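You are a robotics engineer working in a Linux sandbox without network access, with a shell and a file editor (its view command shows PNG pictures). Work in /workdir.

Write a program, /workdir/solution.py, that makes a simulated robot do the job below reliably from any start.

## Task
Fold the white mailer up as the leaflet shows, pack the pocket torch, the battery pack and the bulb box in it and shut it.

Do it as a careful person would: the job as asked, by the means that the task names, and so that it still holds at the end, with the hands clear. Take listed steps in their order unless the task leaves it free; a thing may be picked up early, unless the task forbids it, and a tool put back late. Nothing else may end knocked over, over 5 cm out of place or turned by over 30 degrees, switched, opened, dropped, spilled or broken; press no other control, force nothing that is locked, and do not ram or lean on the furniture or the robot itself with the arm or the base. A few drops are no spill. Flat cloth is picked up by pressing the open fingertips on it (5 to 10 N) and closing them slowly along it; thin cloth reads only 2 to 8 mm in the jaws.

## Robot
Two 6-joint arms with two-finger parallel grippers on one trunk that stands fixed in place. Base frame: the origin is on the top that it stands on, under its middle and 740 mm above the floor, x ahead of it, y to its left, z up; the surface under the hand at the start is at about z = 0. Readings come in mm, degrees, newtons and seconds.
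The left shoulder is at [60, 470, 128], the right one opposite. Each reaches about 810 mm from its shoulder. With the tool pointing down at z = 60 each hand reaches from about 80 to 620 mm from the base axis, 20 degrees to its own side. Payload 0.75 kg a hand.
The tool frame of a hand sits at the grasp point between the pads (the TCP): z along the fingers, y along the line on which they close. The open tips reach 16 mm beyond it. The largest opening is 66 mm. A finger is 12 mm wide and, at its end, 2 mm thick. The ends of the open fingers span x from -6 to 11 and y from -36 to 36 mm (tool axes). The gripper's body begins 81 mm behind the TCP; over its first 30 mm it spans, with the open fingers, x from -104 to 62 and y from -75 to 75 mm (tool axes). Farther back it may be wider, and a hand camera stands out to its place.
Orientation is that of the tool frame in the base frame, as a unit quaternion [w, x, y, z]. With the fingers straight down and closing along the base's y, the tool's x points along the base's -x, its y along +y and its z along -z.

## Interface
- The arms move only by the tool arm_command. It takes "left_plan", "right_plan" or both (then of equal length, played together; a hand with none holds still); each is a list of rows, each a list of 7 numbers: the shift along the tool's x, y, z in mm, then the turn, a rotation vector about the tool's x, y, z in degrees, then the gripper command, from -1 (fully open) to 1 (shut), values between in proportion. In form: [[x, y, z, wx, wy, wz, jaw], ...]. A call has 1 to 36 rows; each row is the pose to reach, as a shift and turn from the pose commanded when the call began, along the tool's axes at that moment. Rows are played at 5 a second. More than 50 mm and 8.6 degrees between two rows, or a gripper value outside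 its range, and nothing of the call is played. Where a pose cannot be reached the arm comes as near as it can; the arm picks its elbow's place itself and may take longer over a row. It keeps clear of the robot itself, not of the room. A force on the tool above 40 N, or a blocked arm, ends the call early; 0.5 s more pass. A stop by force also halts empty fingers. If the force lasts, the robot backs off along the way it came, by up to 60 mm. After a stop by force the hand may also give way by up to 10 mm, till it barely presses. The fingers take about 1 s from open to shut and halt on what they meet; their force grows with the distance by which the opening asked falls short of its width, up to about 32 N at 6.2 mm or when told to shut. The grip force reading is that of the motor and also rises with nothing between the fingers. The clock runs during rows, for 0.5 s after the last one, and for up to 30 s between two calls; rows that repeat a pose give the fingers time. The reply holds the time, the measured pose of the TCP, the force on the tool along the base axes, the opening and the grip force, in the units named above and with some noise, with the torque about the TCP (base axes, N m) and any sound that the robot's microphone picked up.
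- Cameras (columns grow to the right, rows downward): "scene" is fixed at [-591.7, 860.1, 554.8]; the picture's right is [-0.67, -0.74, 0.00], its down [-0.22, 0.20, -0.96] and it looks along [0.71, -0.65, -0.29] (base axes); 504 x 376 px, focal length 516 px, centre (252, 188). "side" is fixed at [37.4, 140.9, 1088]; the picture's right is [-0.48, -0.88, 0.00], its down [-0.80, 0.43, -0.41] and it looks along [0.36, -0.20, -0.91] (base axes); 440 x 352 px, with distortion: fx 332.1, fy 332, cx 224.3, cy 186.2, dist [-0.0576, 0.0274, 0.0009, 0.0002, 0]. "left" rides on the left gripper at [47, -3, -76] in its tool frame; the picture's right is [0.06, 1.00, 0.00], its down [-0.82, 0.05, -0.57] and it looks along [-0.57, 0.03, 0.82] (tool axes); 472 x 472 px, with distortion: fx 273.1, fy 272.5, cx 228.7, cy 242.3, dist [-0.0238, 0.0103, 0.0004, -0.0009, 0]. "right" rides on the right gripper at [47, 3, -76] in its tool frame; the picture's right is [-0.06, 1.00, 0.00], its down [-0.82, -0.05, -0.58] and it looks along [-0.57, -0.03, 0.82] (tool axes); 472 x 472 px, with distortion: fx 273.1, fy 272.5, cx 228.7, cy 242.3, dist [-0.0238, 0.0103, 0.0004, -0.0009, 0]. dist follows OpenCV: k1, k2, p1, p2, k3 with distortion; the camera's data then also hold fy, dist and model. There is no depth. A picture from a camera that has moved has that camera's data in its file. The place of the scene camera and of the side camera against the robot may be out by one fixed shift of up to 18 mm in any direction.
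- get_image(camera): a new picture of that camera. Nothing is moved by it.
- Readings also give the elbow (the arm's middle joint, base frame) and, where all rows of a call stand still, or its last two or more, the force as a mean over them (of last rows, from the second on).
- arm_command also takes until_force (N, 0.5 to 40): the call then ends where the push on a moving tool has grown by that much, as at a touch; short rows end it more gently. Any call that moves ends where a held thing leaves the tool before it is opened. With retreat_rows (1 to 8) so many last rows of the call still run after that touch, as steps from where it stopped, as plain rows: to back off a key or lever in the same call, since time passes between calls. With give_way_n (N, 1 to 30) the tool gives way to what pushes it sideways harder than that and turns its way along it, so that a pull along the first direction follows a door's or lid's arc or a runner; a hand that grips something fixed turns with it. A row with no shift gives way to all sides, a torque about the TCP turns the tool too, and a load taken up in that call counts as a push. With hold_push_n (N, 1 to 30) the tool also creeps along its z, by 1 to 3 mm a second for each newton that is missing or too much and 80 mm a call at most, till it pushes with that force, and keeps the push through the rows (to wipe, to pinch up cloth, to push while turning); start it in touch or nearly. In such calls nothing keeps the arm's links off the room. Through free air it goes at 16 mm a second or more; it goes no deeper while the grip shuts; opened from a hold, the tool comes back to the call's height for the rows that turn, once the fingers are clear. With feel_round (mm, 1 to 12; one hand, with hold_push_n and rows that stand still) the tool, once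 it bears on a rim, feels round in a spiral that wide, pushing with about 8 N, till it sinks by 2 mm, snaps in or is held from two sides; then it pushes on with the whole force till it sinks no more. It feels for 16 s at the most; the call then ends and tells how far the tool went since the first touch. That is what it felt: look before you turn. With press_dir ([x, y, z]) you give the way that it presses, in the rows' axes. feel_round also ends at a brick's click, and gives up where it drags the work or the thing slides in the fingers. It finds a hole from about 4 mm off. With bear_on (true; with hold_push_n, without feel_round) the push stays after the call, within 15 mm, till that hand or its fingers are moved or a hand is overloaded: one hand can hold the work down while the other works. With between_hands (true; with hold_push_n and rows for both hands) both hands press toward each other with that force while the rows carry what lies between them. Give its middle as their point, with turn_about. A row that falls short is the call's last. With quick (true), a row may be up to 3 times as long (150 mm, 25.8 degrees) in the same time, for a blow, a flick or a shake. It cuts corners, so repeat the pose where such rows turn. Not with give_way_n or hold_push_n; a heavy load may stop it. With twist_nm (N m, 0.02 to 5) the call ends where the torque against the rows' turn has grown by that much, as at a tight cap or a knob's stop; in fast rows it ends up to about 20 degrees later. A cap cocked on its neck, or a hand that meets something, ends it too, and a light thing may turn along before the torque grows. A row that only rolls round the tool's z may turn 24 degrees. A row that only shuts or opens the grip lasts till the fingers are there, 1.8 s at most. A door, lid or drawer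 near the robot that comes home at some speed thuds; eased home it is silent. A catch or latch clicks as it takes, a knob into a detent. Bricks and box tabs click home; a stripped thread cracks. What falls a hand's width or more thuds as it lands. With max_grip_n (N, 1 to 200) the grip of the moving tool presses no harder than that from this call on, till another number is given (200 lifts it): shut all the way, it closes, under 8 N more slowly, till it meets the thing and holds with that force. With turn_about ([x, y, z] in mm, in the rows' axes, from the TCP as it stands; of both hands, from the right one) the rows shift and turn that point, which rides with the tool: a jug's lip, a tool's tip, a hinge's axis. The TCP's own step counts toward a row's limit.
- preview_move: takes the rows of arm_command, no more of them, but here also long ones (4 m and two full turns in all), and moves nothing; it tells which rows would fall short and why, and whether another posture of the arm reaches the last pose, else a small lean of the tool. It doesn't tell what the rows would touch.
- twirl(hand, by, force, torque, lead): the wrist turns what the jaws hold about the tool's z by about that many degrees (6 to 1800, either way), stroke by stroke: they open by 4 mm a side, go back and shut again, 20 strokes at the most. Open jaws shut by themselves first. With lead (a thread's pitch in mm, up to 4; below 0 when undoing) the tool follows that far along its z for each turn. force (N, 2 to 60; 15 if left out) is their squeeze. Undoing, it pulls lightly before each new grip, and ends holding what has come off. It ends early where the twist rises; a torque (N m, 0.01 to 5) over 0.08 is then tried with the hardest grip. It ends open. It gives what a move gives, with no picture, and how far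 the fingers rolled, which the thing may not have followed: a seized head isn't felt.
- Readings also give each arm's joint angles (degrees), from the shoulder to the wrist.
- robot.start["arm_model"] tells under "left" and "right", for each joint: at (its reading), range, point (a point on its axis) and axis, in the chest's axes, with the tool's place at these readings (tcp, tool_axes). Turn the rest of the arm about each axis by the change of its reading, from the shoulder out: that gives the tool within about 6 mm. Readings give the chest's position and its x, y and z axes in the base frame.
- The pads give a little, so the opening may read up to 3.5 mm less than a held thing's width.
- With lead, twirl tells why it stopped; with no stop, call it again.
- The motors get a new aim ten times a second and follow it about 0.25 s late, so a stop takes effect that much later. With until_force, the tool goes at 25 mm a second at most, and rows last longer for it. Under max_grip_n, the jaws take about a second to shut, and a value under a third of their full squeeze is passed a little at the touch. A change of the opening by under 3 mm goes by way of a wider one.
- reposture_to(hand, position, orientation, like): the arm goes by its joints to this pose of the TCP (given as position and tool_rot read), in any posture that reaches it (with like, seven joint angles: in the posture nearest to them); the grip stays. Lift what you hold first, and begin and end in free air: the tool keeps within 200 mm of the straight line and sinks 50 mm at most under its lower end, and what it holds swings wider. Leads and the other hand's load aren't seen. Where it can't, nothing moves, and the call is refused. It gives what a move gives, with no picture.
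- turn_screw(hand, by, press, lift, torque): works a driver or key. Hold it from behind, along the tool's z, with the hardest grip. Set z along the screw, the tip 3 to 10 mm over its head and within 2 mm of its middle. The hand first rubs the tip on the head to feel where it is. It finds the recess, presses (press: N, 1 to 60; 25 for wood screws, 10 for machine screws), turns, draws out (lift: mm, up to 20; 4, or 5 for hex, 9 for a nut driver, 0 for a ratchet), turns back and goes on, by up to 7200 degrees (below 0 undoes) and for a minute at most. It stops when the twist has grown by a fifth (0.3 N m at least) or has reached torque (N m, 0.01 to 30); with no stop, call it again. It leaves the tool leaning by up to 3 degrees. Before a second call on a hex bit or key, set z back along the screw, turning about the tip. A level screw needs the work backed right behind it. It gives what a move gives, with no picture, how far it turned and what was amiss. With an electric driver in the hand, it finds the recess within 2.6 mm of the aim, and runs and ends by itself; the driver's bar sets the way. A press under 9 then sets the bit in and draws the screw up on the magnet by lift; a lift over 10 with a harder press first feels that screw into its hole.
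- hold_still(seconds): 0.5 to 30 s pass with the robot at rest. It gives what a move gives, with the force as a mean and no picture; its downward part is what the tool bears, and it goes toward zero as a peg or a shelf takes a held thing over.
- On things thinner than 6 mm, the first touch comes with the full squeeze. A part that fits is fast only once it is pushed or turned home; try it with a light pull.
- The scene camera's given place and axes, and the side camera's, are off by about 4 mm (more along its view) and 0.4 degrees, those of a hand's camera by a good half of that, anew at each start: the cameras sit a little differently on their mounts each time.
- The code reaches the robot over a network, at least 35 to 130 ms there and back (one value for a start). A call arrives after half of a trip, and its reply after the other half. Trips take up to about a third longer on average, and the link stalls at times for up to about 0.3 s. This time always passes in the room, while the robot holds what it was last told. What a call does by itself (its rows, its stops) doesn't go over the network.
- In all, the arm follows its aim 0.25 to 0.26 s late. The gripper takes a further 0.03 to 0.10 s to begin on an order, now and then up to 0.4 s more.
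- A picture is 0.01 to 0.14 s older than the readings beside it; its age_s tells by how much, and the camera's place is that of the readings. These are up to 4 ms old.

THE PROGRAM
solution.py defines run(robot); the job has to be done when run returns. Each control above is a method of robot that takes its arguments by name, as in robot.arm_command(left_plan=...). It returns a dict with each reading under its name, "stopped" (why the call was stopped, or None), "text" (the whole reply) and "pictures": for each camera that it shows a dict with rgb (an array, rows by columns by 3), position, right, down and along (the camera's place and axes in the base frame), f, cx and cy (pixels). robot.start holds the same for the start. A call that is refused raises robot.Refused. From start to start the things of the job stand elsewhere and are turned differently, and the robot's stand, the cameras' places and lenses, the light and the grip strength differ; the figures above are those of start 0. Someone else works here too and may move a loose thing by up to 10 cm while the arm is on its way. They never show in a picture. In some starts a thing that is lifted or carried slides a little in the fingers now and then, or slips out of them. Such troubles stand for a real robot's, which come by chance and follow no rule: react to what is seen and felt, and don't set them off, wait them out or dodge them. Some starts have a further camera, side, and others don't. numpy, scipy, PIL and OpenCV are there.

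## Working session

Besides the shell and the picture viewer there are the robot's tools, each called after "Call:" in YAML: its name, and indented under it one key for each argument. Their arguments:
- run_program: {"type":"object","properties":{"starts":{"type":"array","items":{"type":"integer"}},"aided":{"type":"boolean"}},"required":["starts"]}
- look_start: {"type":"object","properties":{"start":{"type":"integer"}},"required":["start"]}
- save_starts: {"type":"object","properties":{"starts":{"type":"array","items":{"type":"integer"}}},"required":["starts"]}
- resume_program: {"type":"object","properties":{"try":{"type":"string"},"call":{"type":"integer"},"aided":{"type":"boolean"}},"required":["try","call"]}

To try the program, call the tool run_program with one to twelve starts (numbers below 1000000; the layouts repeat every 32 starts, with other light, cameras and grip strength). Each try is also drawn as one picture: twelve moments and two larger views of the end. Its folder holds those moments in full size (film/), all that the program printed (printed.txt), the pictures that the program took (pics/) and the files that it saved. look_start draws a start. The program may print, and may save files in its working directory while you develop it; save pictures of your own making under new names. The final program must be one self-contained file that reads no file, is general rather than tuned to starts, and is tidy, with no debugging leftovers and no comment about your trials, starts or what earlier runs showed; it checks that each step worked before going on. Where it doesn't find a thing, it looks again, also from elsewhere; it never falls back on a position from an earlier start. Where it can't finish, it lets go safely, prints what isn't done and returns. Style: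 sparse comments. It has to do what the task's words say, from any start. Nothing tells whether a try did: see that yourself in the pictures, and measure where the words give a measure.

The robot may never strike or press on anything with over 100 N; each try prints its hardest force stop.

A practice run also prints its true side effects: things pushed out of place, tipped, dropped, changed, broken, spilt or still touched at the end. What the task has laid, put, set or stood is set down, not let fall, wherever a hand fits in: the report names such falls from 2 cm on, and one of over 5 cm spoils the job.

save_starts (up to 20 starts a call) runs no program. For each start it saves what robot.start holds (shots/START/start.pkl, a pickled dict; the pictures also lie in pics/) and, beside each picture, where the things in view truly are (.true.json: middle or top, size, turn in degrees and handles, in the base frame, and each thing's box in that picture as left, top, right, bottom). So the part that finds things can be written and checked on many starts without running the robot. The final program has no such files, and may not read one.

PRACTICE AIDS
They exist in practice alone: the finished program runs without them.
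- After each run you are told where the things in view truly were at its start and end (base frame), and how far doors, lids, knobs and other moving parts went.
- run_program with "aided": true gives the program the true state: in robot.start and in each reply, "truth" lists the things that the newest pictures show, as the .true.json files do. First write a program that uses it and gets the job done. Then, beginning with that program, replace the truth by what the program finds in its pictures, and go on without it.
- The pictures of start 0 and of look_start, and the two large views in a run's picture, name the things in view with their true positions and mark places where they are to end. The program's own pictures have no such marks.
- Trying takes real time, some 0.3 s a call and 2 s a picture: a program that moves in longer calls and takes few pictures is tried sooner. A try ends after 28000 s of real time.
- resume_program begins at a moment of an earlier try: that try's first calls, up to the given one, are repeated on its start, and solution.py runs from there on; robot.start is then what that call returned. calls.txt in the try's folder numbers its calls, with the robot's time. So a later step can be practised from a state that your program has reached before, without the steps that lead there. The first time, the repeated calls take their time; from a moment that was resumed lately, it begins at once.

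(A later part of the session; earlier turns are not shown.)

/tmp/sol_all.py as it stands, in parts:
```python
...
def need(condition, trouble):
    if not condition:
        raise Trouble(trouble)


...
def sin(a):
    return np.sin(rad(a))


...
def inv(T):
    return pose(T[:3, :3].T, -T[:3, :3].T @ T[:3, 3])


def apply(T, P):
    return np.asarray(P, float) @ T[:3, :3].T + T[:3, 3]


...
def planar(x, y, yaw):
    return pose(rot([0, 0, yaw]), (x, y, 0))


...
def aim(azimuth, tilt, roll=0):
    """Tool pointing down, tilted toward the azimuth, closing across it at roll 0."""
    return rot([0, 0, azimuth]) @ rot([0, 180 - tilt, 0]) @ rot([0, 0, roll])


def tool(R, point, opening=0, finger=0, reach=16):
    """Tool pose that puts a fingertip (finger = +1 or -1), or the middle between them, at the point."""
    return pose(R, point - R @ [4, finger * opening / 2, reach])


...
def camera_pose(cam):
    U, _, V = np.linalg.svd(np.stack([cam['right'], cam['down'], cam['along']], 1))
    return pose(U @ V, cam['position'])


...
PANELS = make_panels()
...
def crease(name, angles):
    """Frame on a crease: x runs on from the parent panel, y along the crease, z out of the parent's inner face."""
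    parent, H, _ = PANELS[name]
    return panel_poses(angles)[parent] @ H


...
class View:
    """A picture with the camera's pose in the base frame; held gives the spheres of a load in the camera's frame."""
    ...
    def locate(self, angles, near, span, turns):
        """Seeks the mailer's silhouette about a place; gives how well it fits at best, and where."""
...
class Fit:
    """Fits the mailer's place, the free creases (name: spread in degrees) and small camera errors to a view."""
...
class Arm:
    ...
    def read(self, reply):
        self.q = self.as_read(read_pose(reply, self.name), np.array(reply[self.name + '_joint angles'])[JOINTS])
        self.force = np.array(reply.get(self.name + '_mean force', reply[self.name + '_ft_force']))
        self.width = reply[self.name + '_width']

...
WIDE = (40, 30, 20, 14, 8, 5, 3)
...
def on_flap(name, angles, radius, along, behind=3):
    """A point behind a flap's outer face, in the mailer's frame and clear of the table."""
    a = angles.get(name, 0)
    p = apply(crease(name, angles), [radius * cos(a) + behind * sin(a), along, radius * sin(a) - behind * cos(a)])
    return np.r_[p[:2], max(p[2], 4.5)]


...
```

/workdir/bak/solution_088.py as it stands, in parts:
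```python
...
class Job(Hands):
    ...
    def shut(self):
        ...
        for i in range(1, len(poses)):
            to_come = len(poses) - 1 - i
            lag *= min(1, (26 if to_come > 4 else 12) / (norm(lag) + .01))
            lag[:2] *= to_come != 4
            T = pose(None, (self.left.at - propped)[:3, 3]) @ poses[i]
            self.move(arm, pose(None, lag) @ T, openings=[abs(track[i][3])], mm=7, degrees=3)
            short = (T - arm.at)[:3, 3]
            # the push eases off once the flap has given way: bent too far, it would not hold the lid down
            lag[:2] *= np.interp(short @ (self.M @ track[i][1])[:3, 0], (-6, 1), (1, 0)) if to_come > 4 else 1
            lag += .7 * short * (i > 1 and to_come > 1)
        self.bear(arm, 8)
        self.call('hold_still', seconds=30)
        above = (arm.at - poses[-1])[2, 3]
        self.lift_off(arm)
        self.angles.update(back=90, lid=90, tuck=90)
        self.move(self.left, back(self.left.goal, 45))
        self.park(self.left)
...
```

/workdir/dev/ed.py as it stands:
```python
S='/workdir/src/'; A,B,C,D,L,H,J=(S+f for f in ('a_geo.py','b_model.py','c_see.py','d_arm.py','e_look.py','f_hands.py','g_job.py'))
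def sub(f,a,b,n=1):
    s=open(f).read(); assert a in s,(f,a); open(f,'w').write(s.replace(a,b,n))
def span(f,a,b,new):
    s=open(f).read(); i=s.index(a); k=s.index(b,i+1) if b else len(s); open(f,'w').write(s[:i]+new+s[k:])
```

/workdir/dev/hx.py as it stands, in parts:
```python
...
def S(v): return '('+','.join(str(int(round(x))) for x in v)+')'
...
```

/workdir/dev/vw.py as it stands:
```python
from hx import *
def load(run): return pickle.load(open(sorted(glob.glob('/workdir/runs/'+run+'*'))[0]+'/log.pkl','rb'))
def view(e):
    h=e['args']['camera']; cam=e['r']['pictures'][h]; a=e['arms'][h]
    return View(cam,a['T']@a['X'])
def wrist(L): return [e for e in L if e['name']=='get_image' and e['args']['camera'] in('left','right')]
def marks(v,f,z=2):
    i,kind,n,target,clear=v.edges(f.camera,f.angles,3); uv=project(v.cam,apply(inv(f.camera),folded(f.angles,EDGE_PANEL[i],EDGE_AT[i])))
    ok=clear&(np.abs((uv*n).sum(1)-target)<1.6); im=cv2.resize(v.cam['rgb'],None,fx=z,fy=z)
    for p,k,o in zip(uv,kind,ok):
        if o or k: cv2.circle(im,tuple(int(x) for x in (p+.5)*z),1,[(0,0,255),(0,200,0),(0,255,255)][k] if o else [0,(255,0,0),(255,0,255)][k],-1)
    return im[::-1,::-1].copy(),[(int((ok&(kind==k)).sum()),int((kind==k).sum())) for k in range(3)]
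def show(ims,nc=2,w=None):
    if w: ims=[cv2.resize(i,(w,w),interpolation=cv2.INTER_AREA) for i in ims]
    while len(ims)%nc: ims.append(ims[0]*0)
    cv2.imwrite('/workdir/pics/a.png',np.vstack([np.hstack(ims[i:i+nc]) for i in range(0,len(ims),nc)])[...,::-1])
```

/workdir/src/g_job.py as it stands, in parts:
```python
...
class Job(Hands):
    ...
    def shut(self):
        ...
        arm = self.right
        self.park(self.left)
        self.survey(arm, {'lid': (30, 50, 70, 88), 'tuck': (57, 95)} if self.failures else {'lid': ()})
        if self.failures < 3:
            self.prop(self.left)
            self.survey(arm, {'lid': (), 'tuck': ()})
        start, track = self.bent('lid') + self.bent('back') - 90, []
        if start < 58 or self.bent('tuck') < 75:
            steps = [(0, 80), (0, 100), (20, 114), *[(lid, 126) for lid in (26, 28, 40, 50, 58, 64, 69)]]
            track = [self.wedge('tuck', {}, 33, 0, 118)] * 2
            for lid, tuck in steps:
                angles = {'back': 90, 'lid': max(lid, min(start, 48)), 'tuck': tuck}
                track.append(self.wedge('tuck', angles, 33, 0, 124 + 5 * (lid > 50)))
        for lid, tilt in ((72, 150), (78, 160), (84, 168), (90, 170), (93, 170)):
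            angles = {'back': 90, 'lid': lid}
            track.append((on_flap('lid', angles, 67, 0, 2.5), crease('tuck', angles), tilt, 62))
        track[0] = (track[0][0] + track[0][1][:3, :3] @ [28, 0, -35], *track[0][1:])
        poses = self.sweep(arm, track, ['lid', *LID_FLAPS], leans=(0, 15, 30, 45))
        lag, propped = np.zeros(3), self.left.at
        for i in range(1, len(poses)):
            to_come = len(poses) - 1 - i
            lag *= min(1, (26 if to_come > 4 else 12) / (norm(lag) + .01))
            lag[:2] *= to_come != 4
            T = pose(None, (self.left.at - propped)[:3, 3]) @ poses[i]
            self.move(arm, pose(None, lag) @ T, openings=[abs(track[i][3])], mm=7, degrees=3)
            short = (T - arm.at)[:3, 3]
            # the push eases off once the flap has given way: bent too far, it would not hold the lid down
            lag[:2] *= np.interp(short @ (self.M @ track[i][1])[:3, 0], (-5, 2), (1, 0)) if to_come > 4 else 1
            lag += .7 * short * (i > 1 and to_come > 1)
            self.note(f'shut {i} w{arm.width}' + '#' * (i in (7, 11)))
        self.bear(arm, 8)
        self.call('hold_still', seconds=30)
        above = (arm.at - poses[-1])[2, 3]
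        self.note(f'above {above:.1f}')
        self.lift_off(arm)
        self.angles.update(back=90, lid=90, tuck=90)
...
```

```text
truly, parts that move: white mailer right lid wing turns from 90 (shut) to 0 (open) degrees: 0 at the start, 0 to 167 on the way, 95 at the end; white mailer tuck flap turns from 90 (shut) to 0 (open) degrees: -0 at the start, -0 to 129.6 on the way, 88.2 at the end; white mailer lid turns from 90 (shut) to 0 (open) degrees: -0 at the start, -7.8 to 91.4 on the way, 91.4 at the end; white mailer right back ear turns from 90 (shut) to 0 (open) degrees: 0 at the start, -20.8 to 146.6 on the way, 89.5 at the end; white mailer back wall turns from 90 (shut) to 0 (open) degrees: -0 at the start, -0.4 to 145.3 on the way, 91.2 at the end; white mailer right outer wall turns from 90 (shut) to 0 (open) degrees: -0 at the start, -0.1 to 90.4 on the way, 89.6 at the end; white mailer right wall top turns from 90 (shut) to 0 (open) degrees: 0 at the start, -0.5 to 93.9 on the way, 80.1 at the end; white mailer left back ear turns from 90 (shut) to 0 (open) degrees: 0 at the start, -20.8 to 146 on the way, 89.5 at the end
At laying the blank ready: a move fell short
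At laying the blank ready: stopped in row 10 (right hand): the force on the tool passed its limit at 41 N (the readings are from after the stop); the commanded pose is now the measured one
The mailer is folded, packed and shut.

start 595: the program ran to its end; ended at 1077 s after 651 calls; force stops 0; side effects: none; picture: runs/089_start595/film.png
truly, at the start (base frame, mm): white mailer middle [317.0, -174.0, 2.0], turned 53.0 degrees; pocket torch middle [292.0, 118.0, 9.0], turned -129.0 degrees; white mailer inside top [314.0, -172.0, 3.0], turned 53.0 degrees; battery pack middle [372.0, -498.0, 8.0], turned 64.0 degrees; bulb box middle [299.0, -435.0, 8.0], turned -43.0 degrees; lens disc middle [408.0, 435.0, 9.0], turned -90.0 degrees; reflector cup middle [328.0, 435.0, 12.0], turned -90.0 degrees; driver block middle [503.0, 440.0, 13.0], turned -90.0 degrees; lens disc middle [408.0, 360.0, 9.0], turned -90.0 degrees; alloy thumb nut middle [483.0, 380.0, 9.0], turned 90.0 degrees; white mailer left front ear middle [318.0, -310.0, 2.0], turned to -0.0 degrees (shut 90.0, open 0.0); reflector cup middle [328.0, 360.0, 12.0], turned -90.0 degrees; lamp module middle [258.0, 435.0, 8.0], turned -90.0 degrees; white mailer left wall top middle [224.0, -298.0, 2.0], turned to 0.0 degrees (shut 90.0, open 0.0); white mailer left inner wall middle [203.0, -326.0, 2.0], turned to 0.0 degrees (shut 90.0, open 0.0); white mailer left outer wall middle [245.0, -270.0, 2.0], turned to -0.0 degrees (shut 90.0, open 0.0)
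truly, at the end (base frame, mm): white mailer middle [281.0, 51.0, 2.0], turned 83.0 degrees; pocket torch middle [258.0, 66.0, 12.0], turned -98.0 degrees; white mailer inside top [277.0, 52.0, 3.0], turned 83.0 degrees; battery pack middle [302.0, 74.0, 11.0], turned 82.0 degrees; bulb box middle [290.0, 10.0, 11.0], turned -7.0 degrees; reflector cup middle [328.0, 360.0, 12.0], turned -90.0 degrees; reflector cup middle [328.0, 435.0, 12.0], turned -90.0 degrees; lens disc middle [408.0, 360.0, 9.0], turned -90.0 degrees; lens disc middle [408.0, 435.0, 9.0], turned -90.0 degrees; lamp module middle [258.0, 360.0, 8.0], turned -90.0 degrees; reflector cup middle [328.0, 285.0, 12.0], turned -90.0 degrees; lamp module middle [258.0, 435.0, 8.0], turned -90.0 degrees; lens disc middle [408.0, 285.0, 9.0], turned -90.0 degrees; lamp module middle [258.0, 285.0, 8.0], turned -90.0 degrees; alloy thumb nut middle [483.0, 380.0, 9.0], turned 90.0 degrees; driver block middle [503.0, 440.0, 13.0], turned -90.0 degrees
truly, parts that move: white mailer left front ear turns from 90 (shut) to 0 (open) degrees: -0 at the start, -42.1 to 155.4 on the way, 89.5 at the end; white mailer left wall top turns from 90 (shut) to 0 (open) degrees: 0 at the start, -0.8 to 98.1 on the way, 81.4 at the end; white mailer left inner wall turns from 90 (shut) to 0 (open) degrees: 0 at the start, 0 to 110.8 on the way, 97.8 at the end; white mailer left outer wall turns from 90 (shut) to 0 (open) degrees: -0 at the start, -0.1 to 90.4 on the way, 89.6 at the end; white mailer left back ear turns from 90 (shut) to 0 (open) degrees: 0 at the start, -22.4 to 152.6 on the way, 89.5 at the end; white mailer back wall turns from 90 (shut) to 0 (open) degrees: -0 at the start, -0.1 to 145.9 on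 the way, 91.2 at the end; white mailer left lid wing turns from 90 (shut) to 0 (open) degrees: 0 at the start, 0 to 163.9 on the way, 93.9 at the end; white mailer lid turns from 90 (shut) to 0 (open) degrees: -0 at the start, -14.9 to 91.4 on the way, 91.4 at the end
The mailer is folded, packed and shut.

start 601: the program ran to its end; ended at 1087 s after 655 calls; force stops 0; side effects: none; picture: runs/089_start601/film.png
truly, at the start (base frame, mm): white mailer middle [177.0, -226.0, 2.0], turned -64.0 degrees; pocket torch middle [350.0, 54.0, 9.0], turned 78.0 degrees; white mailer inside top [180.0, -225.0, 3.0], turned -64.0 degrees; battery pack middle [272.0, -500.0, 8.0], turned 88.0 degrees; bulb box middle [352.0, -514.0, 8.0], turned 7.0 degrees; lens disc middle [408.0, 435.0, 9.0], turned -90.0 degrees; reflector cup middle [328.0, 435.0, 12.0], turned -90.0 degrees; white mailer right wall top middle [245.0, -365.0, 2.0], turned to 0.0 degrees (shut 90.0, open 0.0); white mailer right inner wall middle [260.0, -396.0, 2.0], turned to 0.0 degrees (shut 90.0, open 0.0); white mailer right outer wall middle [230.0, -334.0, 2.0], turned to -0.0 degrees (shut 90.0, open 0.0); driver block middle [503.0, 440.0, 13.0], turned -90.0 degrees; lens disc middle [408.0, 360.0, 9.0], turned -90.0 degrees; alloy thumb nut middle [483.0, 380.0, 9.0], turned 90.0 degrees; white mailer right back ear middle [299.0, -287.0, 2.0], turned to 0.0 degrees (shut 90.0, open 0.0); reflector cup middle [328.0, 360.0, 12.0], turned -90.0 degrees; white mailer right front ear middle [150.0, -360.0, 2.0], turned to -0.0 degrees (shut 90.0, open 0.0)
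truly, at the end (base frame, mm): white mailer middle [329.0, 43.0, 2.0], turned 88.0 degrees; pocket torch middle [300.0, 55.0, 12.0], turned 87.0 degrees; white mailer inside top [325.0, 44.0, 3.0], turned 88.0 degrees; battery pack middle [349.0, 66.0, 11.0], turned 86.0 degrees; bulb box middle [341.0, 3.0, 11.0], turned -2.0 degrees; reflector cup middle [328.0, 360.0, 12.0], turned -90.0 degrees; reflector cup middle [328.0, 435.0, 12.0], turned -90.0 degrees; lens disc middle [408.0, 360.0, 9.0], turned -90.0 degrees; lens disc middle [408.0, 435.0, 9.0], turned -90.0 degrees; reflector cup middle [328.0, 285.0, 12.0], turned -90.0 degrees; lamp module middle [258.0, 360.0, 8.0], turned -90.0 degrees; lens disc middle [408.0, 285.0, 9.0], turned -90.0 degrees; lamp module middle [258.0, 435.0, 8.0], turned -90.0 degrees; alloy thumb nut middle [483.0, 380.0, 9.0], turned 90.0 degrees; lamp module middle [258.0, 285.0, 8.0], turned -90.0 degrees; driver block middle [503.0, 440.0, 13.0], turned -90.0 degrees
truly, parts that move: white mailer right wall top turns from 90 (shut) to 0 (open) degrees: 0 at the start, -0.6 to 98.5 on the way, 80.5 at the end; white mailer right inner wall turns from 90 (shut) to 0 (open) degrees: 0 at the start, 0 to 110.8 on the way, 98.8 at the end; white mailer right outer wall turns from 90 (shut) to 0 (open) degrees: -0 at the start, -0.1 to 90.4 on the way, 89.6 at the end; white mailer right back ear turns from 90 (shut) to 0 (open) degrees: 0 at the start, -23.3 to 142.3 on the way, 89.5 at the end; white mailer right front ear turns from 90 (shut) to 0 (open) degrees: -0 at the start, -37.9 to 154.5 on the way, 89.5 at the end; white mailer back wall turns from 90 (shut) to 0 (open) degrees: -0 at the start, -0.1 to 146.3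 on the way, 91.2 at the end; white mailer left back ear turns from 90 (shut) to 0 (open) degrees: 0 at the start, -23.3 to 153 on the way, 89.5 at the end; white mailer lid turns from 90 (shut) to 0 (open) degrees: -0 at the start, -8.7 to 91.4 on the way, 83.1 at the end
The mailer is folded, packed and shut.

start 602: the program ran to its end; ended at 1100 s after 647 calls; force stops 0; side effects: none; picture: runs/089_start602/film.png
truly, at the start (base frame, mm): white mailer middle [319.0, -171.0, 2.0], turned -83.0 degrees; pocket torch middle [246.0, 139.0, 9.0], turned -173.0 degrees; white mailer inside top [323.0, -170.0, 3.0], turned -83.0 degrees; battery pack middle [437.0, -363.0, 8.0], turned -59.0 degrees; bulb box middle [536.0, -498.0, 8.0], turned -103.0 degrees; lens disc middle [408.0, 435.0, 9.0], turned -90.0 degrees; reflector cup middle [328.0, 435.0, 12.0], turned -90.0 degrees; driver block middle [503.0, 440.0, 13.0], turned -90.0 degrees; lens disc middle [408.0, 360.0, 9.0], turned -90.0 degrees; alloy thumb nut middle [483.0, 380.0, 9.0], turned 90.0 degrees; reflector cup middle [328.0, 360.0, 12.0], turned -90.0 degrees; lamp module middle [258.0, 435.0, 8.0], turned -90.0 degrees; lamp module middle [258.0, 360.0, 8.0], turned -90.0 degrees; lens disc middle [408.0, 285.0, 9.0], turned -90.0 degrees; alloy thumb nut middle [533.0, 335.0, 9.0], turned 90.0 degrees; reflector cup middle [328.0, 285.0, 12.0], turned -90.0 degrees
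truly, at the end (base frame, mm): white mailer middle [317.0, 40.0, 2.0], turned 88.0 degrees; pocket torch middle [288.0, 53.0, 12.0], turned -92.0 degrees; white mailer inside top [313.0, 40.0, 3.0], turned 88.0 degrees; battery pack middle [332.0, 64.0, 11.0], turned -89.0 degrees; bulb box middle [328.0, -1.0, 11.0], turned 178.0 degrees; reflector cup middle [328.0, 360.0, 12.0], turned -90.0 degrees; reflector cup middle [328.0, 435.0, 12.0], turned -90.0 degrees; lens disc middle [408.0, 360.0, 9.0], turned -90.0 degrees; lens disc middle [408.0, 435.0, 9.0], turned -90.0 degrees; lamp module middle [258.0, 360.0, 8.0], turned -90.0 degrees; reflector cup middle [328.0, 285.0, 12.0], turned -90.0 degrees; lamp module middle [258.0, 435.0, 8.0], turned -90.0 degrees; lens disc middle [408.0, 285.0, 9.0], turned -90.0 degrees; lamp module middle [258.0, 285.0, 8.0], turned -90.0 degrees; alloy thumb nut middle [483.0, 380.0, 9.0], turned 90.0 degrees; driver block middle [503.0, 440.0, 13.0], turned -90.0 degrees
truly, parts that move: white mailer right outer wall turns from 90 (shut) to 0 (open) degrees: -0 at the start, -0.1 to 90.4 on the way, 89.6 at the end; white mailer front wall turns from 90 (shut) to 0 (open) degrees: 0 at the start, 0 to 148.5 on the way, 89.1 at the end; white mailer right front ear turns from 90 (shut) to 0 (open) degrees: -0 at the start, -34.3 to 154.7 on the way, 89.5 at the end; white mailer back wall turns from 90 (shut) to 0 (open) degrees: -0 at the start, -0.1 to 144.3 on the way, 91.2 at the end; white mailer right back ear turns from 90 (shut) to 0 (open) degrees: 0 at the start, -18.1 to 143.6 on the way, 89.5 at the end; white mailer right wall top turns from 90 (shut) to 0 (open) degrees: 0 at the start, -0.6 to 96.3 on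 the way, 80.7 at the end; white mailer right inner wall turns from 90 (shut) to 0 (open) degrees: 0 at the start, 0 to 110.3 on the way, 98.6 at the end; white mailer left outer wall turns from 90 (shut) to 0 (open) degrees: -0 at the start, -0.1 to 90.4 on the way, 89.6 at the end
The mailer is folded, packed and shut.

start 604: the program ran to its end; ended at 1114 s after 674 calls; force stops 0; side effects: none; picture: runs/089_start604/film.png
truly, at the start (base frame, mm): white mailer middle [305.0, -141.0, 2.0], turned 84.0 degrees; pocket torch middle [303.0, 148.0, 9.0], turned -122.0 degrees; white mailer inside top [301.0, -140.0, 3.0], turned 84.0 degrees; battery pack middle [341.0, -513.0, 8.0], turned -179.0 degrees; bulb box middle [391.0, -394.0, 8.0], turned 62.0 degrees; lens disc middle [408.0, 435.0, 9.0], turned -90.0 degrees; reflector cup middle [328.0, 435.0, 12.0], turned -90.0 degrees; driver block middle [503.0, 440.0, 13.0], turned -90.0 degrees; lens disc middle [408.0, 360.0, 9.0], turned -90.0 degrees; alloy thumb nut middle [483.0, 380.0, 9.0], turned 90.0 degrees; reflector cup middle [328.0, 360.0, 12.0], turned -90.0 degrees; lamp module middle [258.0, 435.0, 8.0], turned -90.0 degrees; lamp module middle [258.0, 360.0, 8.0], turned -90.0 degrees; lens disc middle [408.0, 285.0, 9.0], turned -90.0 degrees; alloy thumb nut middle [533.0, 335.0, 9.0], turned 90.0 degrees; reflector cup middle [328.0, 285.0, 12.0], turned -90.0 degrees
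truly, at the end (base frame, mm): white mailer middle [308.0, 48.0, 2.0], turned 87.0 degrees; pocket torch middle [287.0, 61.0, 12.0], turned -93.0 degrees; white mailer inside top [304.0, 48.0, 3.0], turned 87.0 degrees; battery pack middle [335.0, 69.0, 11.0], turned 86.0 degrees; bulb box middle [326.0, 5.0, 11.0], turned -4.0 degrees; reflector cup middle [328.0, 360.0, 12.0], turned -90.0 degrees; reflector cup middle [328.0, 435.0, 12.0], turned -90.0 degrees; lens disc middle [408.0, 360.0, 9.0], turned -90.0 degrees; lens disc middle [408.0, 435.0, 9.0], turned -90.0 degrees; lamp module middle [258.0, 360.0, 8.0], turned -90.0 degrees; reflector cup middle [328.0, 285.0, 12.0], turned -90.0 degrees; lamp module middle [258.0, 435.0, 8.0], turned -90.0 degrees; lens disc middle [408.0, 285.0, 9.0], turned -90.0 degrees; lamp module middle [258.0, 285.0, 8.0], turned -90.0 degrees; alloy thumb nut middle [483.0, 380.0, 9.0], turned 90.0 degrees; driver block middle [503.0, 440.0, 13.0], turned -90.0 degrees
truly, parts that move: white mailer left back ear turns from 90 (shut) to 0 (open) degrees: 0 at the start, -19.5 to 149.4 on the way, 89.5 at the end; white mailer back wall turns from 90 (shut) to 0 (open) degrees: -0 at the start, -0.1 to 144.8 on the way, 91.2 at the end; white mailer left lid wing turns from 90 (shut) to 0 (open) degrees: 0 at the start, -3.3 to 163.5 on the way, 94.9 at the end; white mailer left outer wall turns from 90 (shut) to 0 (open) degrees: -0 at the start, -0.1 to 90.4 on the way, 89.6 at the end; white mailer lid turns from 90 (shut) to 0 (open) degrees: -0 at the start, -6.5 to 91.4 on the way, 91.4 at the end; white mailer left wall top turns from 90 (shut) to 0 (open) degrees: 0 at the start, -0.7 to 97.9 on the way, 81.8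 at the end; white mailer left inner wall turns from 90 (shut) to 0 (open) degrees: 0 at the start, 0 to 99.2 on the way, 97.4 at the end; white mailer right back ear turns from 90 (shut) to 0 (open) degrees: 0 at the start, -19.5 to 143.7 on the way, 89.5 at the end
The mailer is folded, packed and shut.

start 607: the program ran to its end; ended at 1146 s after 687 calls; force stops 0; side effects: none; picture: runs/089_start607/film.png
truly, at the start (base frame, mm): white mailer middle [238.0, -272.0, 2.0], turned 79.0 degrees; pocket torch middle [338.0, 85.0, 9.0], turned 165.0 degrees; white mailer inside top [235.0, -271.0, 3.0], turned 79.0 degrees; battery pack middle [474.0, -353.0, 8.0], turned 18.0 degrees; bulb box middle [319.0, -500.0, 8.0], turned 65.0 degrees; lens disc middle [408.0, 435.0, 9.0], turned -90.0 degrees; reflector cup middle [328.0, 435.0, 12.0], turned -90.0 degrees; white mailer left front ear middle [300.0, -393.0, 2.0], turned to -0.0 degrees (shut 90.0, open 0.0); driver block middle [503.0, 440.0, 13.0], turned -90.0 degrees; lens disc middle [408.0, 360.0, 9.0], turned -90.0 degrees; white mailer front wall middle [321.0, -287.0, 2.0], turned to 0.0 degrees (shut 90.0, open 0.0); alloy thumb nut middle [483.0, 380.0, 9.0], turned 90.0 degrees; reflector cup middle [328.0, 360.0, 12.0], turned -90.0 degrees; lamp module middle [258.0, 435.0, 8.0], turned -90.0 degrees; white mailer left outer wall middle [216.0, -390.0, 2.0], turned to -0.0 degrees (shut 90.0, open 0.0); white mailer left wall top middle [210.0, -424.0, 2.0], turned to 0.0 degrees (shut 90.0, open 0.0)
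truly, at the end (base frame, mm): white mailer middle [312.0, 51.0, 2.0], turned 91.0 degrees; pocket torch middle [284.0, 69.0, 12.0], turned 90.0 degrees; white mailer inside top [308.0, 51.0, 3.0], turned 91.0 degrees; battery pack middle [332.0, 75.0, 11.0], turned 88.0 degrees; bulb box middle [329.0, 12.0, 11.0], turned 1.0 degrees; reflector cup middle [328.0, 360.0, 12.0], turned -90.0 degrees; reflector cup middle [328.0, 435.0, 12.0], turned -90.0 degrees; lens disc middle [408.0, 360.0, 9.0], turned -90.0 degrees; lens disc middle [408.0, 435.0, 9.0], turned -90.0 degrees; reflector cup middle [328.0, 285.0, 12.0], turned -90.0 degrees; lamp module middle [258.0, 360.0, 8.0], turned -90.0 degrees; lamp module middle [258.0, 435.0, 8.0], turned -90.0 degrees; lens disc middle [408.0, 285.0, 9.0], turned -90.0 degrees; alloy thumb nut middle [483.0, 380.0, 9.0], turned 90.0 degrees; lamp module middle [258.0, 285.0, 8.0], turned -90.0 degrees; driver block middle [503.0, 440.0, 13.0], turned -90.0 degrees
truly, parts that move: white mailer left front ear turns from 90 (shut) to 0 (open) degrees: -0 at the start, -24.1 to 154.7 on the way, 89.5 at the end; white mailer front wall turns from 90 (shut) to 0 (open) degrees: 0 at the start, 0 to 145.1 on the way, 89.1 at the end; white mailer left outer wall turns from 90 (shut) to 0 (open) degrees: -0 at the start, -0.1 to 90.4 on the way, 89.6 at the end; white mailer left wall top turns from 90 (shut) to 0 (open) degrees: 0 at the start, -0.6 to 92.8 on the way, 80.2 at the end; white mailer right back ear turns from 90 (shut) to 0 (open) degrees: 0 at the start, -19.3 to 144.9 on the way, 89.5 at the end; white mailer right outer wall turns from 90 (shut) to 0 (open) degrees: -0 at the start, -0.1 to 90.4 on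 the way, 89.6 at the end; white mailer right wall top turns from 90 (shut) to 0 (open) degrees: 0 at the start, -0.6 to 92.6 on the way, 80 at the end; white mailer right inner wall turns from 90 (shut) to 0 (open) degrees: 0 at the start, 0 to 109.9 on the way, 99.3 at the end
The mailer is folded, packed and shut.
```

```bash
cd /workdir; cat dev/ends.py; python3 dev/ends.py 089
```

```text
import cv2,numpy as np,glob,sys
ims=[]
for r in sorted(glob.glob(f'/workdir/runs/{sys.argv[1]}_*')):
    f=sorted(glob.glob(r+'/pics/*_right.png'),key=lambda p:int(p.split('/')[-1].split('_')[0]))[-1]
    im=cv2.imread(f)[::-1,::-1][90:390,86:386].copy(); im=cv2.resize(im,(330,330),interpolation=cv2.INTER_CUBIC); cv2.putText(im,r.split('start')[-1],(5,20),0,.7,(0,0,255),2); ims.append(im)
while len(ims)%4: ims.append(ims[0]*0)
cv2.imwrite('/workdir/pics/a.png',np.vstack([np.hstack(ims[i:i+4]) for i in range(0,len(ims),4)]))
```

View /workdir/pics/a.png

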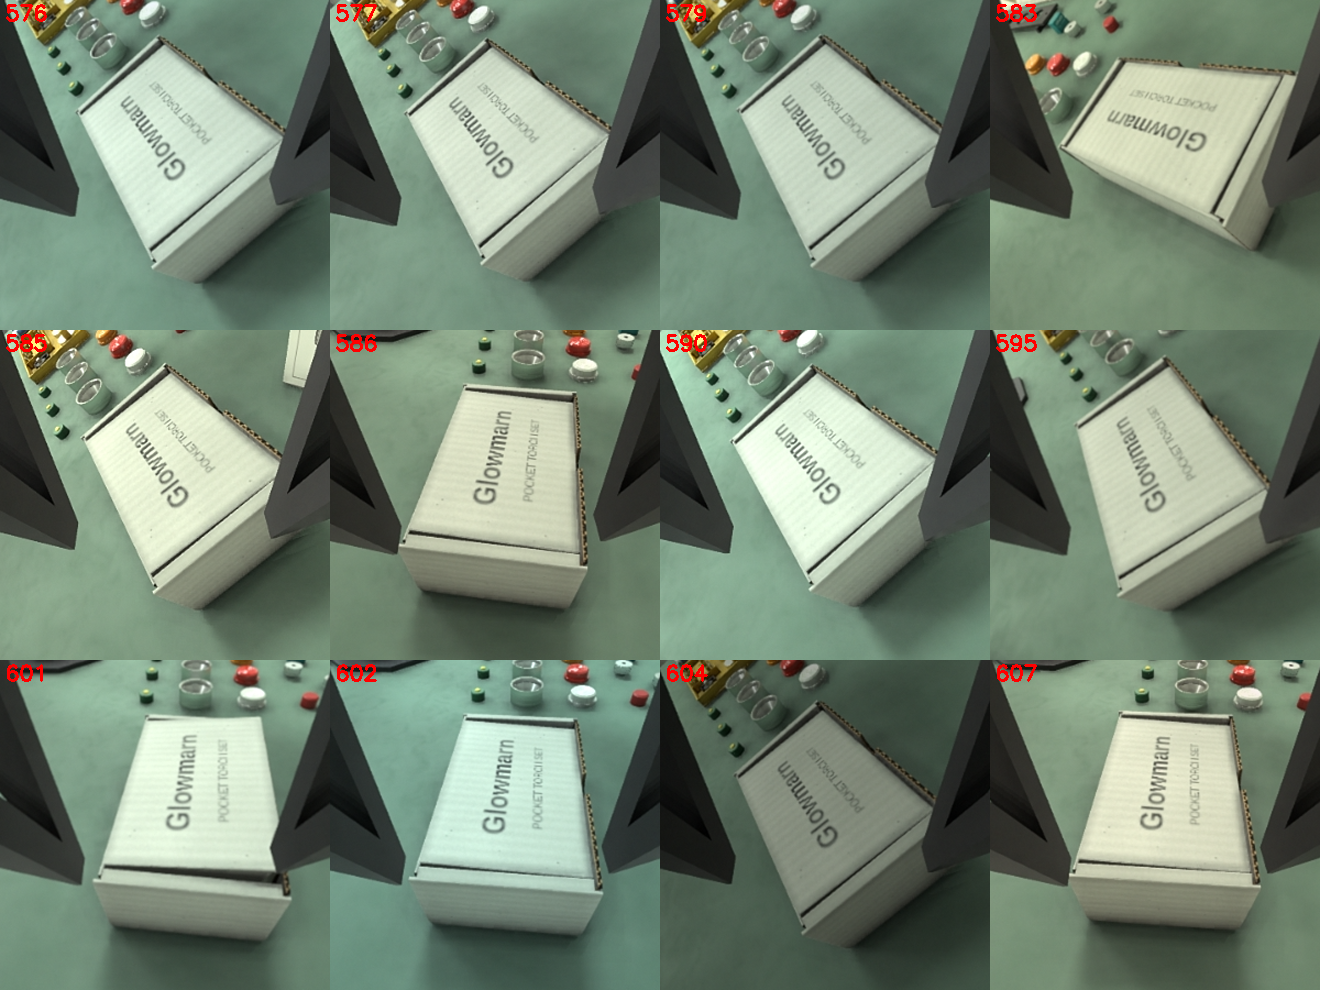

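```bash
cd /workdir/dev; cat > fl.py <<'E'
from vw import *
import sys
plan={9:58,10:64,11:69}
for run in sorted(sum((glob.glob('/workdir/runs/'+g+'*') for g in sys.argv[1:]),[])):
    try: L=pickle.load(open(run+'/log.pkl','rb'))
    except: continue
    K=[k for k,e in enumerate(L) if e['tag']=='propped']
    if not K or run[14:17]=='086': continue
    tk=122 if run[14:17]>='088' else 126
    rows=[]; p0=None
    for a,b in zip(L[K[0]:],L[K[0]+1:]):
        if b['tag'].startswith('shut ') and b['tag']!=a['tag'] and b['tag'][5].isdigit() and len(rows)<3:
            i=int(b['tag'].split()[1])
            if i==1: p0=a['arms']['left']['T']
            if i not in plan: continue
            ang={'back':90,'lid':plan[i],'tuck':tk}; H=crease('tuck',ang); pt=on_flap('tuck',ang,33,0); tilt=129
            w=(apply(inv(H),pt)[2]+2.5)/sin(tilt); T=tool(H[:3,:3]@aim(180,tilt,-90),pt,-w,1)
            I=inv(a['M']); sh=I[:3,:3]@(a['arms']['left']['T']-p0)[:3,3]
            d=apply(I@a['arms']['right']['T'],[4,0,16])-apply(T,[4,0,16])-sh
            rows.append(f"{d[2]:+3.0f}")
    txt=open(run+'/dbg.txt').read().strip().split('\n'); last=[l for l in txt if 'lid~' in l][-1]
    print(run[14:17],run[23:].ljust(3),*rows,'end',L[-1]['ta']['lid'],last[4:40],f"back~{L[-1]['ang']['back']:.0f} lid~{L[-1]['ang']['lid']:.0f}")
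E
python3 fl.py 062 072 076 078 088; sed -n '/^class Fit/,$p' ../src/c_see.py
```

```text
062 205  +4  -1  -1 end 88.9 look 230 0.81 0.00 0.00 lid~88: M(1, back~88 lid~88
062 206  +1  +0  +1 end 90.3 look 220 0.78 0.00 0.00 lid~85: M(2, back~91 lid~85
062 208  -2  -1  -2 end 91.4 look 187 0.78 0.00 0.00 lid~85: M(0, back~91 lid~85
062 216  +2  +1  +1 end 91.4 look 183 0.77 0.00 0.00 lid~85: M(-3 back~91 lid~85
062 217  +2  +1  +1 end 91.4 look 209 0.73 0.00 0.01 lid~84: M(0, back~91 lid~84
062 218  -3  -2  -1 end 91.4 look 200 0.74 0.00 0.02 lid~85: M(-5 back~91 lid~85
062 219  +4  +3  +1 end 91.4 look 247 0.86 0.00 0.00 lid~87: M(0, back~90 lid~87
062 220  -1  -2  -2 end 91.4 look 193 0.83 0.00 0.00 lid~88: M(1, back~89 lid~88
062 221  -1  -1  -0 end 91.4 look 226 0.77 0.00 0.01 lid~84: M(1, back~91 lid~84
072 294  +2  -1  -1 end 91.4 look 157 0.59 0.00 0.02 lid~93: M(3, back~89 lid~93
072 297  +0  -1  +1 end 87.3 look 185 0.79 0.00 0.00 lid~85: M(1, back~91 lid~85
072 298  +2  +1  +0 end 90.7 look 209 0.76 0.00 0.01 lid~85: M(1, back~91 lid~85
072 318  +1  +0  -1 end 90.4 look 195 0.76 0.00 0.00 lid~85: M(1, back~92 lid~85
076 297  -0  +0  +1 end 89.4 look 183 0.79 0.00 0.03 lid~85: M(1, back~91 lid~85
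078 416  -0  +1  +1 end 87.2 look 166 0.73 0.00 0.00 lid~85: M(3, back~91 lid~85
078 423  +1  +2  +2 end 87.6 look 186 0.78 0.00 0.00 lid~85: M(1, back~91 lid~85
078 433  +3  +3  +1 end 91.4 look 188 0.72 0.01 0.03 lid~75: M(-2 back~90 lid~75
078 434  -1  -1  -2 end 91.4 look 196 0.74 0.00 0.00 lid~85: M(0, back~91 lid~85
078 437  +3  -1  -2 end 91.4 look 176 0.74 0.00 0.00 lid~84: M(3, back~91 lid~84
088 218  -0  +1  +1 end 91.4 look 211 0.74 0.00 0.00 lid~84: M(-4 back~91 lid~84
088 220  +5 +13 +17 end 91.4 look 222 0.84 0.00 0.00 lid~88: M(0, back~88 lid~88
088 297  -2  -0  -2 end 91.4 look 232 0.86 0.00 0.00 lid~88: M(1, back~89 lid~88
088 416  -0  -2  -0 end 91.4 look 180 0.75 0.00 0.00 lid~84: M(4, back~91 lid~84
088 423  +1  +1  -0 end 91.4 look 227 0.78 0.00 0.01 lid~88: M(2, back~88 lid~88
088 515  -1  +1  -1 end 91.4 look 215 0.77 0.00 0.00 lid~85: M(-6 back~91 lid~85
088 526  +2  +1  -1 end 91.4 look 225 0.80 0.00 0.00 lid~84: M(0, back~91 lid~84
088 533  -0  -0  -1 end 91.4 look 188 0.56 0.00 0.04 lid~86: M(2, back~89 lid~86
088 537  -1  -2  -1 end 91.4 look 178 0.73 0.00 0.00 lid~85: M(3, back~90 lid~85
088 538  -1  -0  -1 end 91.4 look 174 0.71 0.00 0.00 lid~84: M(-1 back~91 lid~84
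088 544  +1  +1  -1 end 91.4 look 186 0.77 0.00 0.00 lid~85: M(4, back~91 lid~85
088 547  +1  +1  +0 end 91.4 look 187 0.70 0.00 0.00 lid~85: M(-6 back~91 lid~85
class Fit:
    """Fits the mailer's place, the free creases (name: spread in degrees) and small camera errors to a view."""

    def __init__(self, view, M, angles, free=(), slide=(8, 8, 3), camera=(.8, .25), reaches=(16, 10, 6, 4, 3)):
        self.view, free = view, dict(free)
        spread = np.r_[slide, list(free.values()), np.repeat(camera, 3)]
        x = np.zeros(len(spread))

        def state(x):
            v = x * spread
            place = M @ planar(*v[:3])
            bent = {**angles, **{name: angles.get(name, 0) + d for name, d in zip(free, v[3:])}}
            return place, bent, nudge(inv(place) @ view.C, v[-6:])

        def errors(x):
            _, bent, C = state(x)
            return (project(view.cam, apply(inv(C), folded(bent, EDGE_PANEL[i], EDGE_AT[i]))) * n).sum(1) - target

        for reach in reaches:
            _, bent, C = state(x)
            i, kind, n, target, clear = view.edges(C, bent, reach)
            for _ in range(3):
                r = errors(x)
                J = np.stack([(errors(x + 1e-3 * e) - r) * 1e3 for e in np.eye(len(x))], 1)
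                weight = clear / (1 + (4 * r / reach) ** 2) * (2 / reach) ** 2 * np.where(kind == FACE, 1, .5)
                A = J.T @ (J * weight[:, None]) + np.eye(len(x))
                x = x - np.linalg.solve(A, J.T @ (weight * r) + x)
        self.M, self.angles, self.camera = state(x)
        self.covariance = np.linalg.inv(A) * np.outer(spread, spread)
        matched, sure = clear & (np.abs(errors(x)) < 1.6), kind == OUTLINE
        self.matched, self.share = matched.sum(), (matched & sure).sum() / max(1, sure.sum())
        P = apply(inv(self.camera), folded(self.angles, GRID_PANEL[:FACES], GRID_AT[:FACES]))
        under = view.under(view.white, apply(view.C, P))
        self.bare = (under < -.4).sum() / max(40, (under != 0).sum())
        uv = project(view.cam, apply(inv(self.camera), folded(self.angles, EDGE_PANEL[i], EDGE_AT[i])))
        self.stray = (sample(view.white, (uv + 9 * n)[sure], 0, 0) > .3).sum() / max(1, sure.sum())
        self.score = (self.matched - ((kind != FACE) & ~matched).sum() / 3) * (1 - 2 * self.bare)
        self.good = self.matched > 30 and self.share > .45 and self.bare < .12
        self.wrong = self.bare > .2 or (self.share < .25 and self.matched < 30 < sure.sum())


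def camera_shift(views, mount):
    """How far a hand's camera sits from its given place, from the outlines of the open fingers."""
    points, ways = [], []
    for side in (-1, 1):
        f = (FINGER_OUTLINE + [0, 33, 0]) * [1, side, 1]
        for k, parts in enumerate((np.linspace(.3, .93, 8), (.3, .5, .7), np.linspace(.07, .9, 8))):
            points += [f[k] + (f[k + 1] - f[k]) * t for t in parts]
            ways += [unit(f[k + 1] - f[k]) * side] * len(parts)
    points, shift = np.array(points), np.zeros(3)
    image = gaussian_filter(np.max([w.cam['rgb'][..., 1] for w in views], 0).astype(np.float32), .7)

    def pixels(P):
        return project(views[0].cam, apply(inv(mount), P))

    for reach in (22, 14, 8, 4, 3):
        uv = pixels(points - shift)
        t = pixels(points + ways - shift) - uv
        n = t[:, ::-1] * [-1, 1] / norm(t, axis=1)[:, None]
        s = np.arange(-reach - 1, reach + 1.01, .25)
        profile = sample(image, uv[:, None] + n[:, None] * s[:, None])
        step = (profile[:, 8:] - profile[:, :-8]) * np.sign(np.median(profile[:, -1] - profile[:, 0]))
        step *= np.minimum(profile[:, 8:], profile[:, :-8]) < 110
        target, clear = (uv * n).sum(1) + s[4:-4][step.argmax(1)], step.max(1) > 20
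        shift = least_squares(lambda d: np.r_[((pixels(points - d) * n).sum(1) - target) * clear, d / 2.5],
                              shift, loss='cauchy', f_scale=reach / 5).x
    return shift
```

```bash
cd /workdir/dev; python3 - <<'E'
from ed import *
sub(J,"steps = [(0, 80), (0, 100), (20, 114), *[(lid, 126) for lid in (26, 28, 40, 50, 58, 64, 69)]]",
      "steps = [(0, 80), (0, 100), (20, 114)]\n            steps += [(lid, 122 + 3 * self.failures) for lid in (26, 28, 40, 50, 58, 64, 69)]")
sub(J,"[:3, 0], (-5, 2), (1, 0))","[:3, 0], (-6, 1), (1, 0))")
sub(J,"""            short = (T - arm.at)[:3, 3]
""","""            short = (T - arm.at)[:3, 3]
            need(to_come not in (5, 6) or short[2] > -8, 'the tuck flap has landed on the front wall')
""")
E
sed -n '/^class View/,/def tint\|def under/p' ../src/c_see.py | head -50; cat vw.py | head -30; cat ../runs/089_start601/pics/$(ls ../runs/089_start601/pics | sort -n | grep json | tail -1) | head -c 600
```

```text
class View:
    """A picture with the camera's pose in the base frame; held gives the spheres of a load in the camera's frame."""

    def __init__(self, cam, C, posture=None, tints=(.03, .4), held=()):
        self.cam, self.C, self.posture = cam, C, posture
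        rgb = cam['rgb'].astype(np.float32)
        soft = cv2.GaussianBlur(rgb, (0, 0), 1)
        green = gaussian_filter(np.log((rgb[..., 1] + 8) / (rgb[..., 0] + 8)), .8)
        counts, levels = np.histogram(green[soft[..., 1] > np.maximum(60, soft[..., 2])], np.arange(*tints, .01))
        counts = gaussian_filter(counts.astype(float), 1.5)
        peaks = 1 + np.flatnonzero(counts[1:-1] > np.maximum(np.maximum(counts[2:], counts[:-2]), 1200))
        self.tint = levels[peaks[-1]] + .005 if len(peaks) else np.mean(tints)
        self.green = green - self.tint
        self.table = np.clip(1 + self.green / .15, 0, 1)
        light = np.percentile(np.r_[soft[..., 1][self.table > .7], 130], 70)
        block = np.ones((9, 9), np.uint8)
        dark = ((soft.max(2) < .6 * light) & (self.table < .55)).astype(np.uint8)
        self.robot = cv2.dilate(cv2.morphologyEx(dark, cv2.MORPH_OPEN, block), block)
        for ball in held:
            cv2.circle(self.robot, project(cam, ball[:3]).astype(int), int(1.15 * cam['f'] * ball[3] / ball[2]), 1, -1)
        self.maps = -gaussian_filter(rgb[..., 0], .7) / 60, self.table * 1.3, np.clip(-self.green - .17, 0, .2) * 11
        self.white = (1 - 2 * self.table) * (self.robot == 0)

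    def under(self, image, points):
from hx import *
def load(run): return pickle.load(open(sorted(glob.glob('/workdir/runs/'+run+'*'))[0]+'/log.pkl','rb'))
def view(e):
    h=e['args']['camera']; cam=e['r']['pictures'][h]; a=e['arms'][h]
    return View(cam,a['T']@a['X'])
def wrist(L): return [e for e in L if e['name']=='get_image' and e['args']['camera'] in('left','right')]
def marks(v,f,z=2):
    i,kind,n,target,clear=v.edges(f.camera,f.angles,3); uv=project(v.cam,apply(inv(f.camera),folded(f.angles,EDGE_PANEL[i],EDGE_AT[i])))
    ok=clear&(np.abs((uv*n).sum(1)-target)<1.6); im=cv2.resize(v.cam['rgb'],None,fx=z,fy=z)
    for p,k,o in zip(uv,kind,ok):
        if o or k: cv2.circle(im,tuple(int(x) for x in (p+.5)*z),1,[(0,0,255),(0,200,0),(0,255,255)][k] if o else [0,(255,0,0),(255,0,255)][k],-1)
    return im[::-1,::-1].copy(),[(int((ok&(kind==k)).sum()),int((kind==k).sum())) for k in range(3)]
def show(ims,nc=2,w=None):
    if w: ims=[cv2.resize(i,(w,w),interpolation=cv2.INTER_AREA) for i in ims]
    while len(ims)%nc: ims.append(ims[0]*0)
    cv2.imwrite('/workdir/pics/a.png',np.vstack([np.hstack(ims[i:i+nc]) for i in range(0,len(ims),nc)])[...,::-1])
{"position": [328.4, -120.0, 212.2], "right": [-0.9867, -0.1602, -0.0296], "down": [-0.1422, 0.7576, 0.637], "along": [-0.0796, 0.6327, -0.7702], "f": 273.1, "cx": 228.7, "cy": 242.3, "fy": 272.5, "dist": [-0.0238, 0.0103, 0.0004, -0.0009, 0], "model": "radial", "age_s": 0.052}
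```

```bash
cd /workdir/dev; cat > aj.py <<'E'
from vw import *
import json,sys
from multiprocessing import Pool
SHUT={n:90 for n in PANELS if n!='floor'}
def one(run):
    f=sorted(glob.glob(run+'/pics/*_right.png'),key=lambda p:int(p.split('/')[-1].split('_')[0]))[-1]
    cam={k:(np.array(v) if isinstance(v,list) else v) for k,v in json.load(open(f[:-3]+'json')).items()}; cam['rgb']=cv2.imread(f)[...,::-1].copy()
    v=View(cam,camera_pose(cam)); A={**SHUT,'wing+':95,'wing-':95,'lid':88}
    M=v.locate(A,planar(312,47,88),130,range(-18,19,6))[1]
    f0=max((Fit(v,m,A,{'lid':4},slide=(.01,)*3,camera=(30,6),reaches=WIDE+(3,)) for m in (M,planar(312,47,88))),key=lambda f:f.score)
    v.C=f0.M@f0.camera; o=f"{run[14:17]} {run[23:]} eye{S(f0.camera[:3,3])} sc{f0.score:.0f} lid{f0.angles['lid']:.0f} |"
    for lid in (91,87,83,79):
        f=Fit(v,f0.M,{**A,'lid':lid},{},(4,4,2),reaches=(8,5,3,3)); o+=f" {f.score:4.0f}/{f.share:.2f}/{f.stray:.2f}"
    return o
with Pool(8) as p:
    for o in p.map(one,[r for g in ('085','087','089') for r in sorted(glob.glob(f'/workdir/runs/{g}_*')) if '547' not in r]): print(o)
E
timeout 300 python3 aj.py
```

```text
085 513 eye(-168,3,218) sc155 lid85 |  111/0.64/0.00  125/0.71/0.00  145/0.76/0.00   94/0.61/0.00
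085 515 eye(-165,3,219) sc153 lid86 |  101/0.60/0.00  140/0.69/0.00  145/0.70/0.00  100/0.58/0.02
085 516 eye(-169,2,218) sc166 lid85 |  140/0.61/0.00  138/0.67/0.01  151/0.70/0.00   97/0.56/0.02
085 517 eye(-168,-12,221) sc150 lid83 |   89/0.54/0.02   95/0.56/0.02  152/0.74/0.01  129/0.68/0.00
085 518 eye(-158,71,214) sc171 lid88 |  155/0.70/0.01  184/0.83/0.00   97/0.61/0.04   80/0.58/0.04
085 520 eye(-171,7,219) sc151 lid85 |  129/0.62/0.00  126/0.71/0.00  142/0.74/0.01   78/0.54/0.02
085 521 eye(-165,-1,216) sc181 lid85 |  154/0.62/0.00  137/0.64/0.00  162/0.70/0.01  112/0.57/0.02
085 522 eye(-155,77,212) sc166 lid88 |  162/0.69/0.01  170/0.78/0.00   86/0.57/0.01   68/0.52/0.03
085 523 eye(-162,62,210) sc159 lid88 |  135/0.61/0.00  152/0.71/0.00   77/0.52/0.00   69/0.52/0.02
085 524 eye(-171,-3,221) sc184 lid85 |  113/0.62/0.00  125/0.64/0.00  171/0.73/0.01  151/0.68/0.02
085 525 eye(-166,55,214) sc215 lid88 |  179/0.76/0.00  216/0.86/0.00  144/0.72/0.01  128/0.72/0.02
085 526 eye(-163,4,220) sc162 lid85 |  115/0.62/0.00  112/0.65/0.00  153/0.77/0.00   85/0.57/0.02
087 528 eye(-170,-1,218) sc157 lid85 |  149/0.60/0.00  125/0.59/0.00  155/0.69/0.01  124/0.61/0.02
087 533 eye(-152,80,217) sc154 lid88 |  151/0.66/0.01  166/0.78/0.00   91/0.58/0.01   74/0.55/0.03
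087 536 eye(-159,68,214) sc175 lid88 |  145/0.70/0.01  187/0.81/0.00  102/0.60/0.00   84/0.57/0.02
087 537 eye(-157,86,208) sc163 lid88 |   80/0.59/0.02  139/0.71/0.00   81/0.58/0.00   47/0.47/0.04
087 538 eye(-165,-1,220) sc153 lid84 |   77/0.57/0.00  118/0.68/0.00  156/0.77/0.00  127/0.70/0.02
087 539 eye(-170,-6,220) sc154 lid84 |   99/0.55/0.01  106/0.57/0.01  154/0.75/0.00  124/0.68/0.00
087 540 eye(-163,12,219) sc154 lid85 |  115/0.61/0.00  126/0.68/0.00  142/0.74/0.00   84/0.57/0.02
087 541 eye(-160,71,213) sc161 lid88 |  146/0.67/0.00  174/0.80/0.00   96/0.60/0.02   81/0.58/0.04
087 542 eye(-166,56,213) sc211 lid88 |  167/0.74/0.01  213/0.83/0.00  136/0.68/0.01  127/0.70/0.03
087 544 eye(-164,11,217) sc142 lid85 |  108/0.62/0.00  127/0.69/0.00  144/0.75/0.00   77/0.54/0.02
087 551 eye(-164,56,214) sc199 lid88 |  165/0.71/0.01  203/0.83/0.00  115/0.64/0.03  104/0.64/0.03
089 576 eye(-165,2,217) sc158 lid85 |  107/0.60/0.00  115/0.66/0.00  149/0.75/0.00   89/0.57/0.01
089 577 eye(-171,4,217) sc152 lid85 |  112/0.62/0.00  122/0.67/0.00  149/0.76/0.00   90/0.57/0.01
089 579 eye(-166,6,215) sc154 lid85 |   94/0.58/0.00  128/0.71/0.01  138/0.72/0.00   74/0.53/0.02
089 583 eye(-162,56,217) sc191 lid88 |  155/0.72/0.00  194/0.83/0.00  108/0.61/0.01   93/0.62/0.02
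089 585 eye(-168,1,218) sc155 lid85 |  123/0.61/0.00  121/0.65/0.00  145/0.75/0.01  105/0.63/0.03
089 586 eye(-166,-9,220) sc181 lid85 |  155/0.65/0.00  135/0.62/0.00  172/0.73/0.00  158/0.69/0.00
089 590 eye(-170,6,217) sc155 lid85 |  101/0.58/0.00  116/0.66/0.00  148/0.75/0.00   79/0.53/0.01
089 595 eye(-160,-18,222) sc142 lid83 |   96/0.56/0.01   92/0.56/0.00  137/0.70/0.00  136/0.70/0.00
089 601 eye(-165,1,216) sc152 lid85 |   92/0.58/0.00  126/0.66/0.00  141/0.68/0.02   94/0.56/0.03
089 602 eye(-167,0,217) sc164 lid85 |  128/0.61/0.00  128/0.64/0.00  155/0.70/0.01  106/0.56/0.01
089 604 eye(-167,-2,217) sc156 lid85 |   93/0.58/0.02  101/0.62/0.02  148/0.74/0.01  125/0.69/0.01
089 607 eye(-169,0,216) sc175 lid85 |  148/0.63/0.00  136/0.63/0.00  165/0.71/0.00  114/0.58/0.01
```

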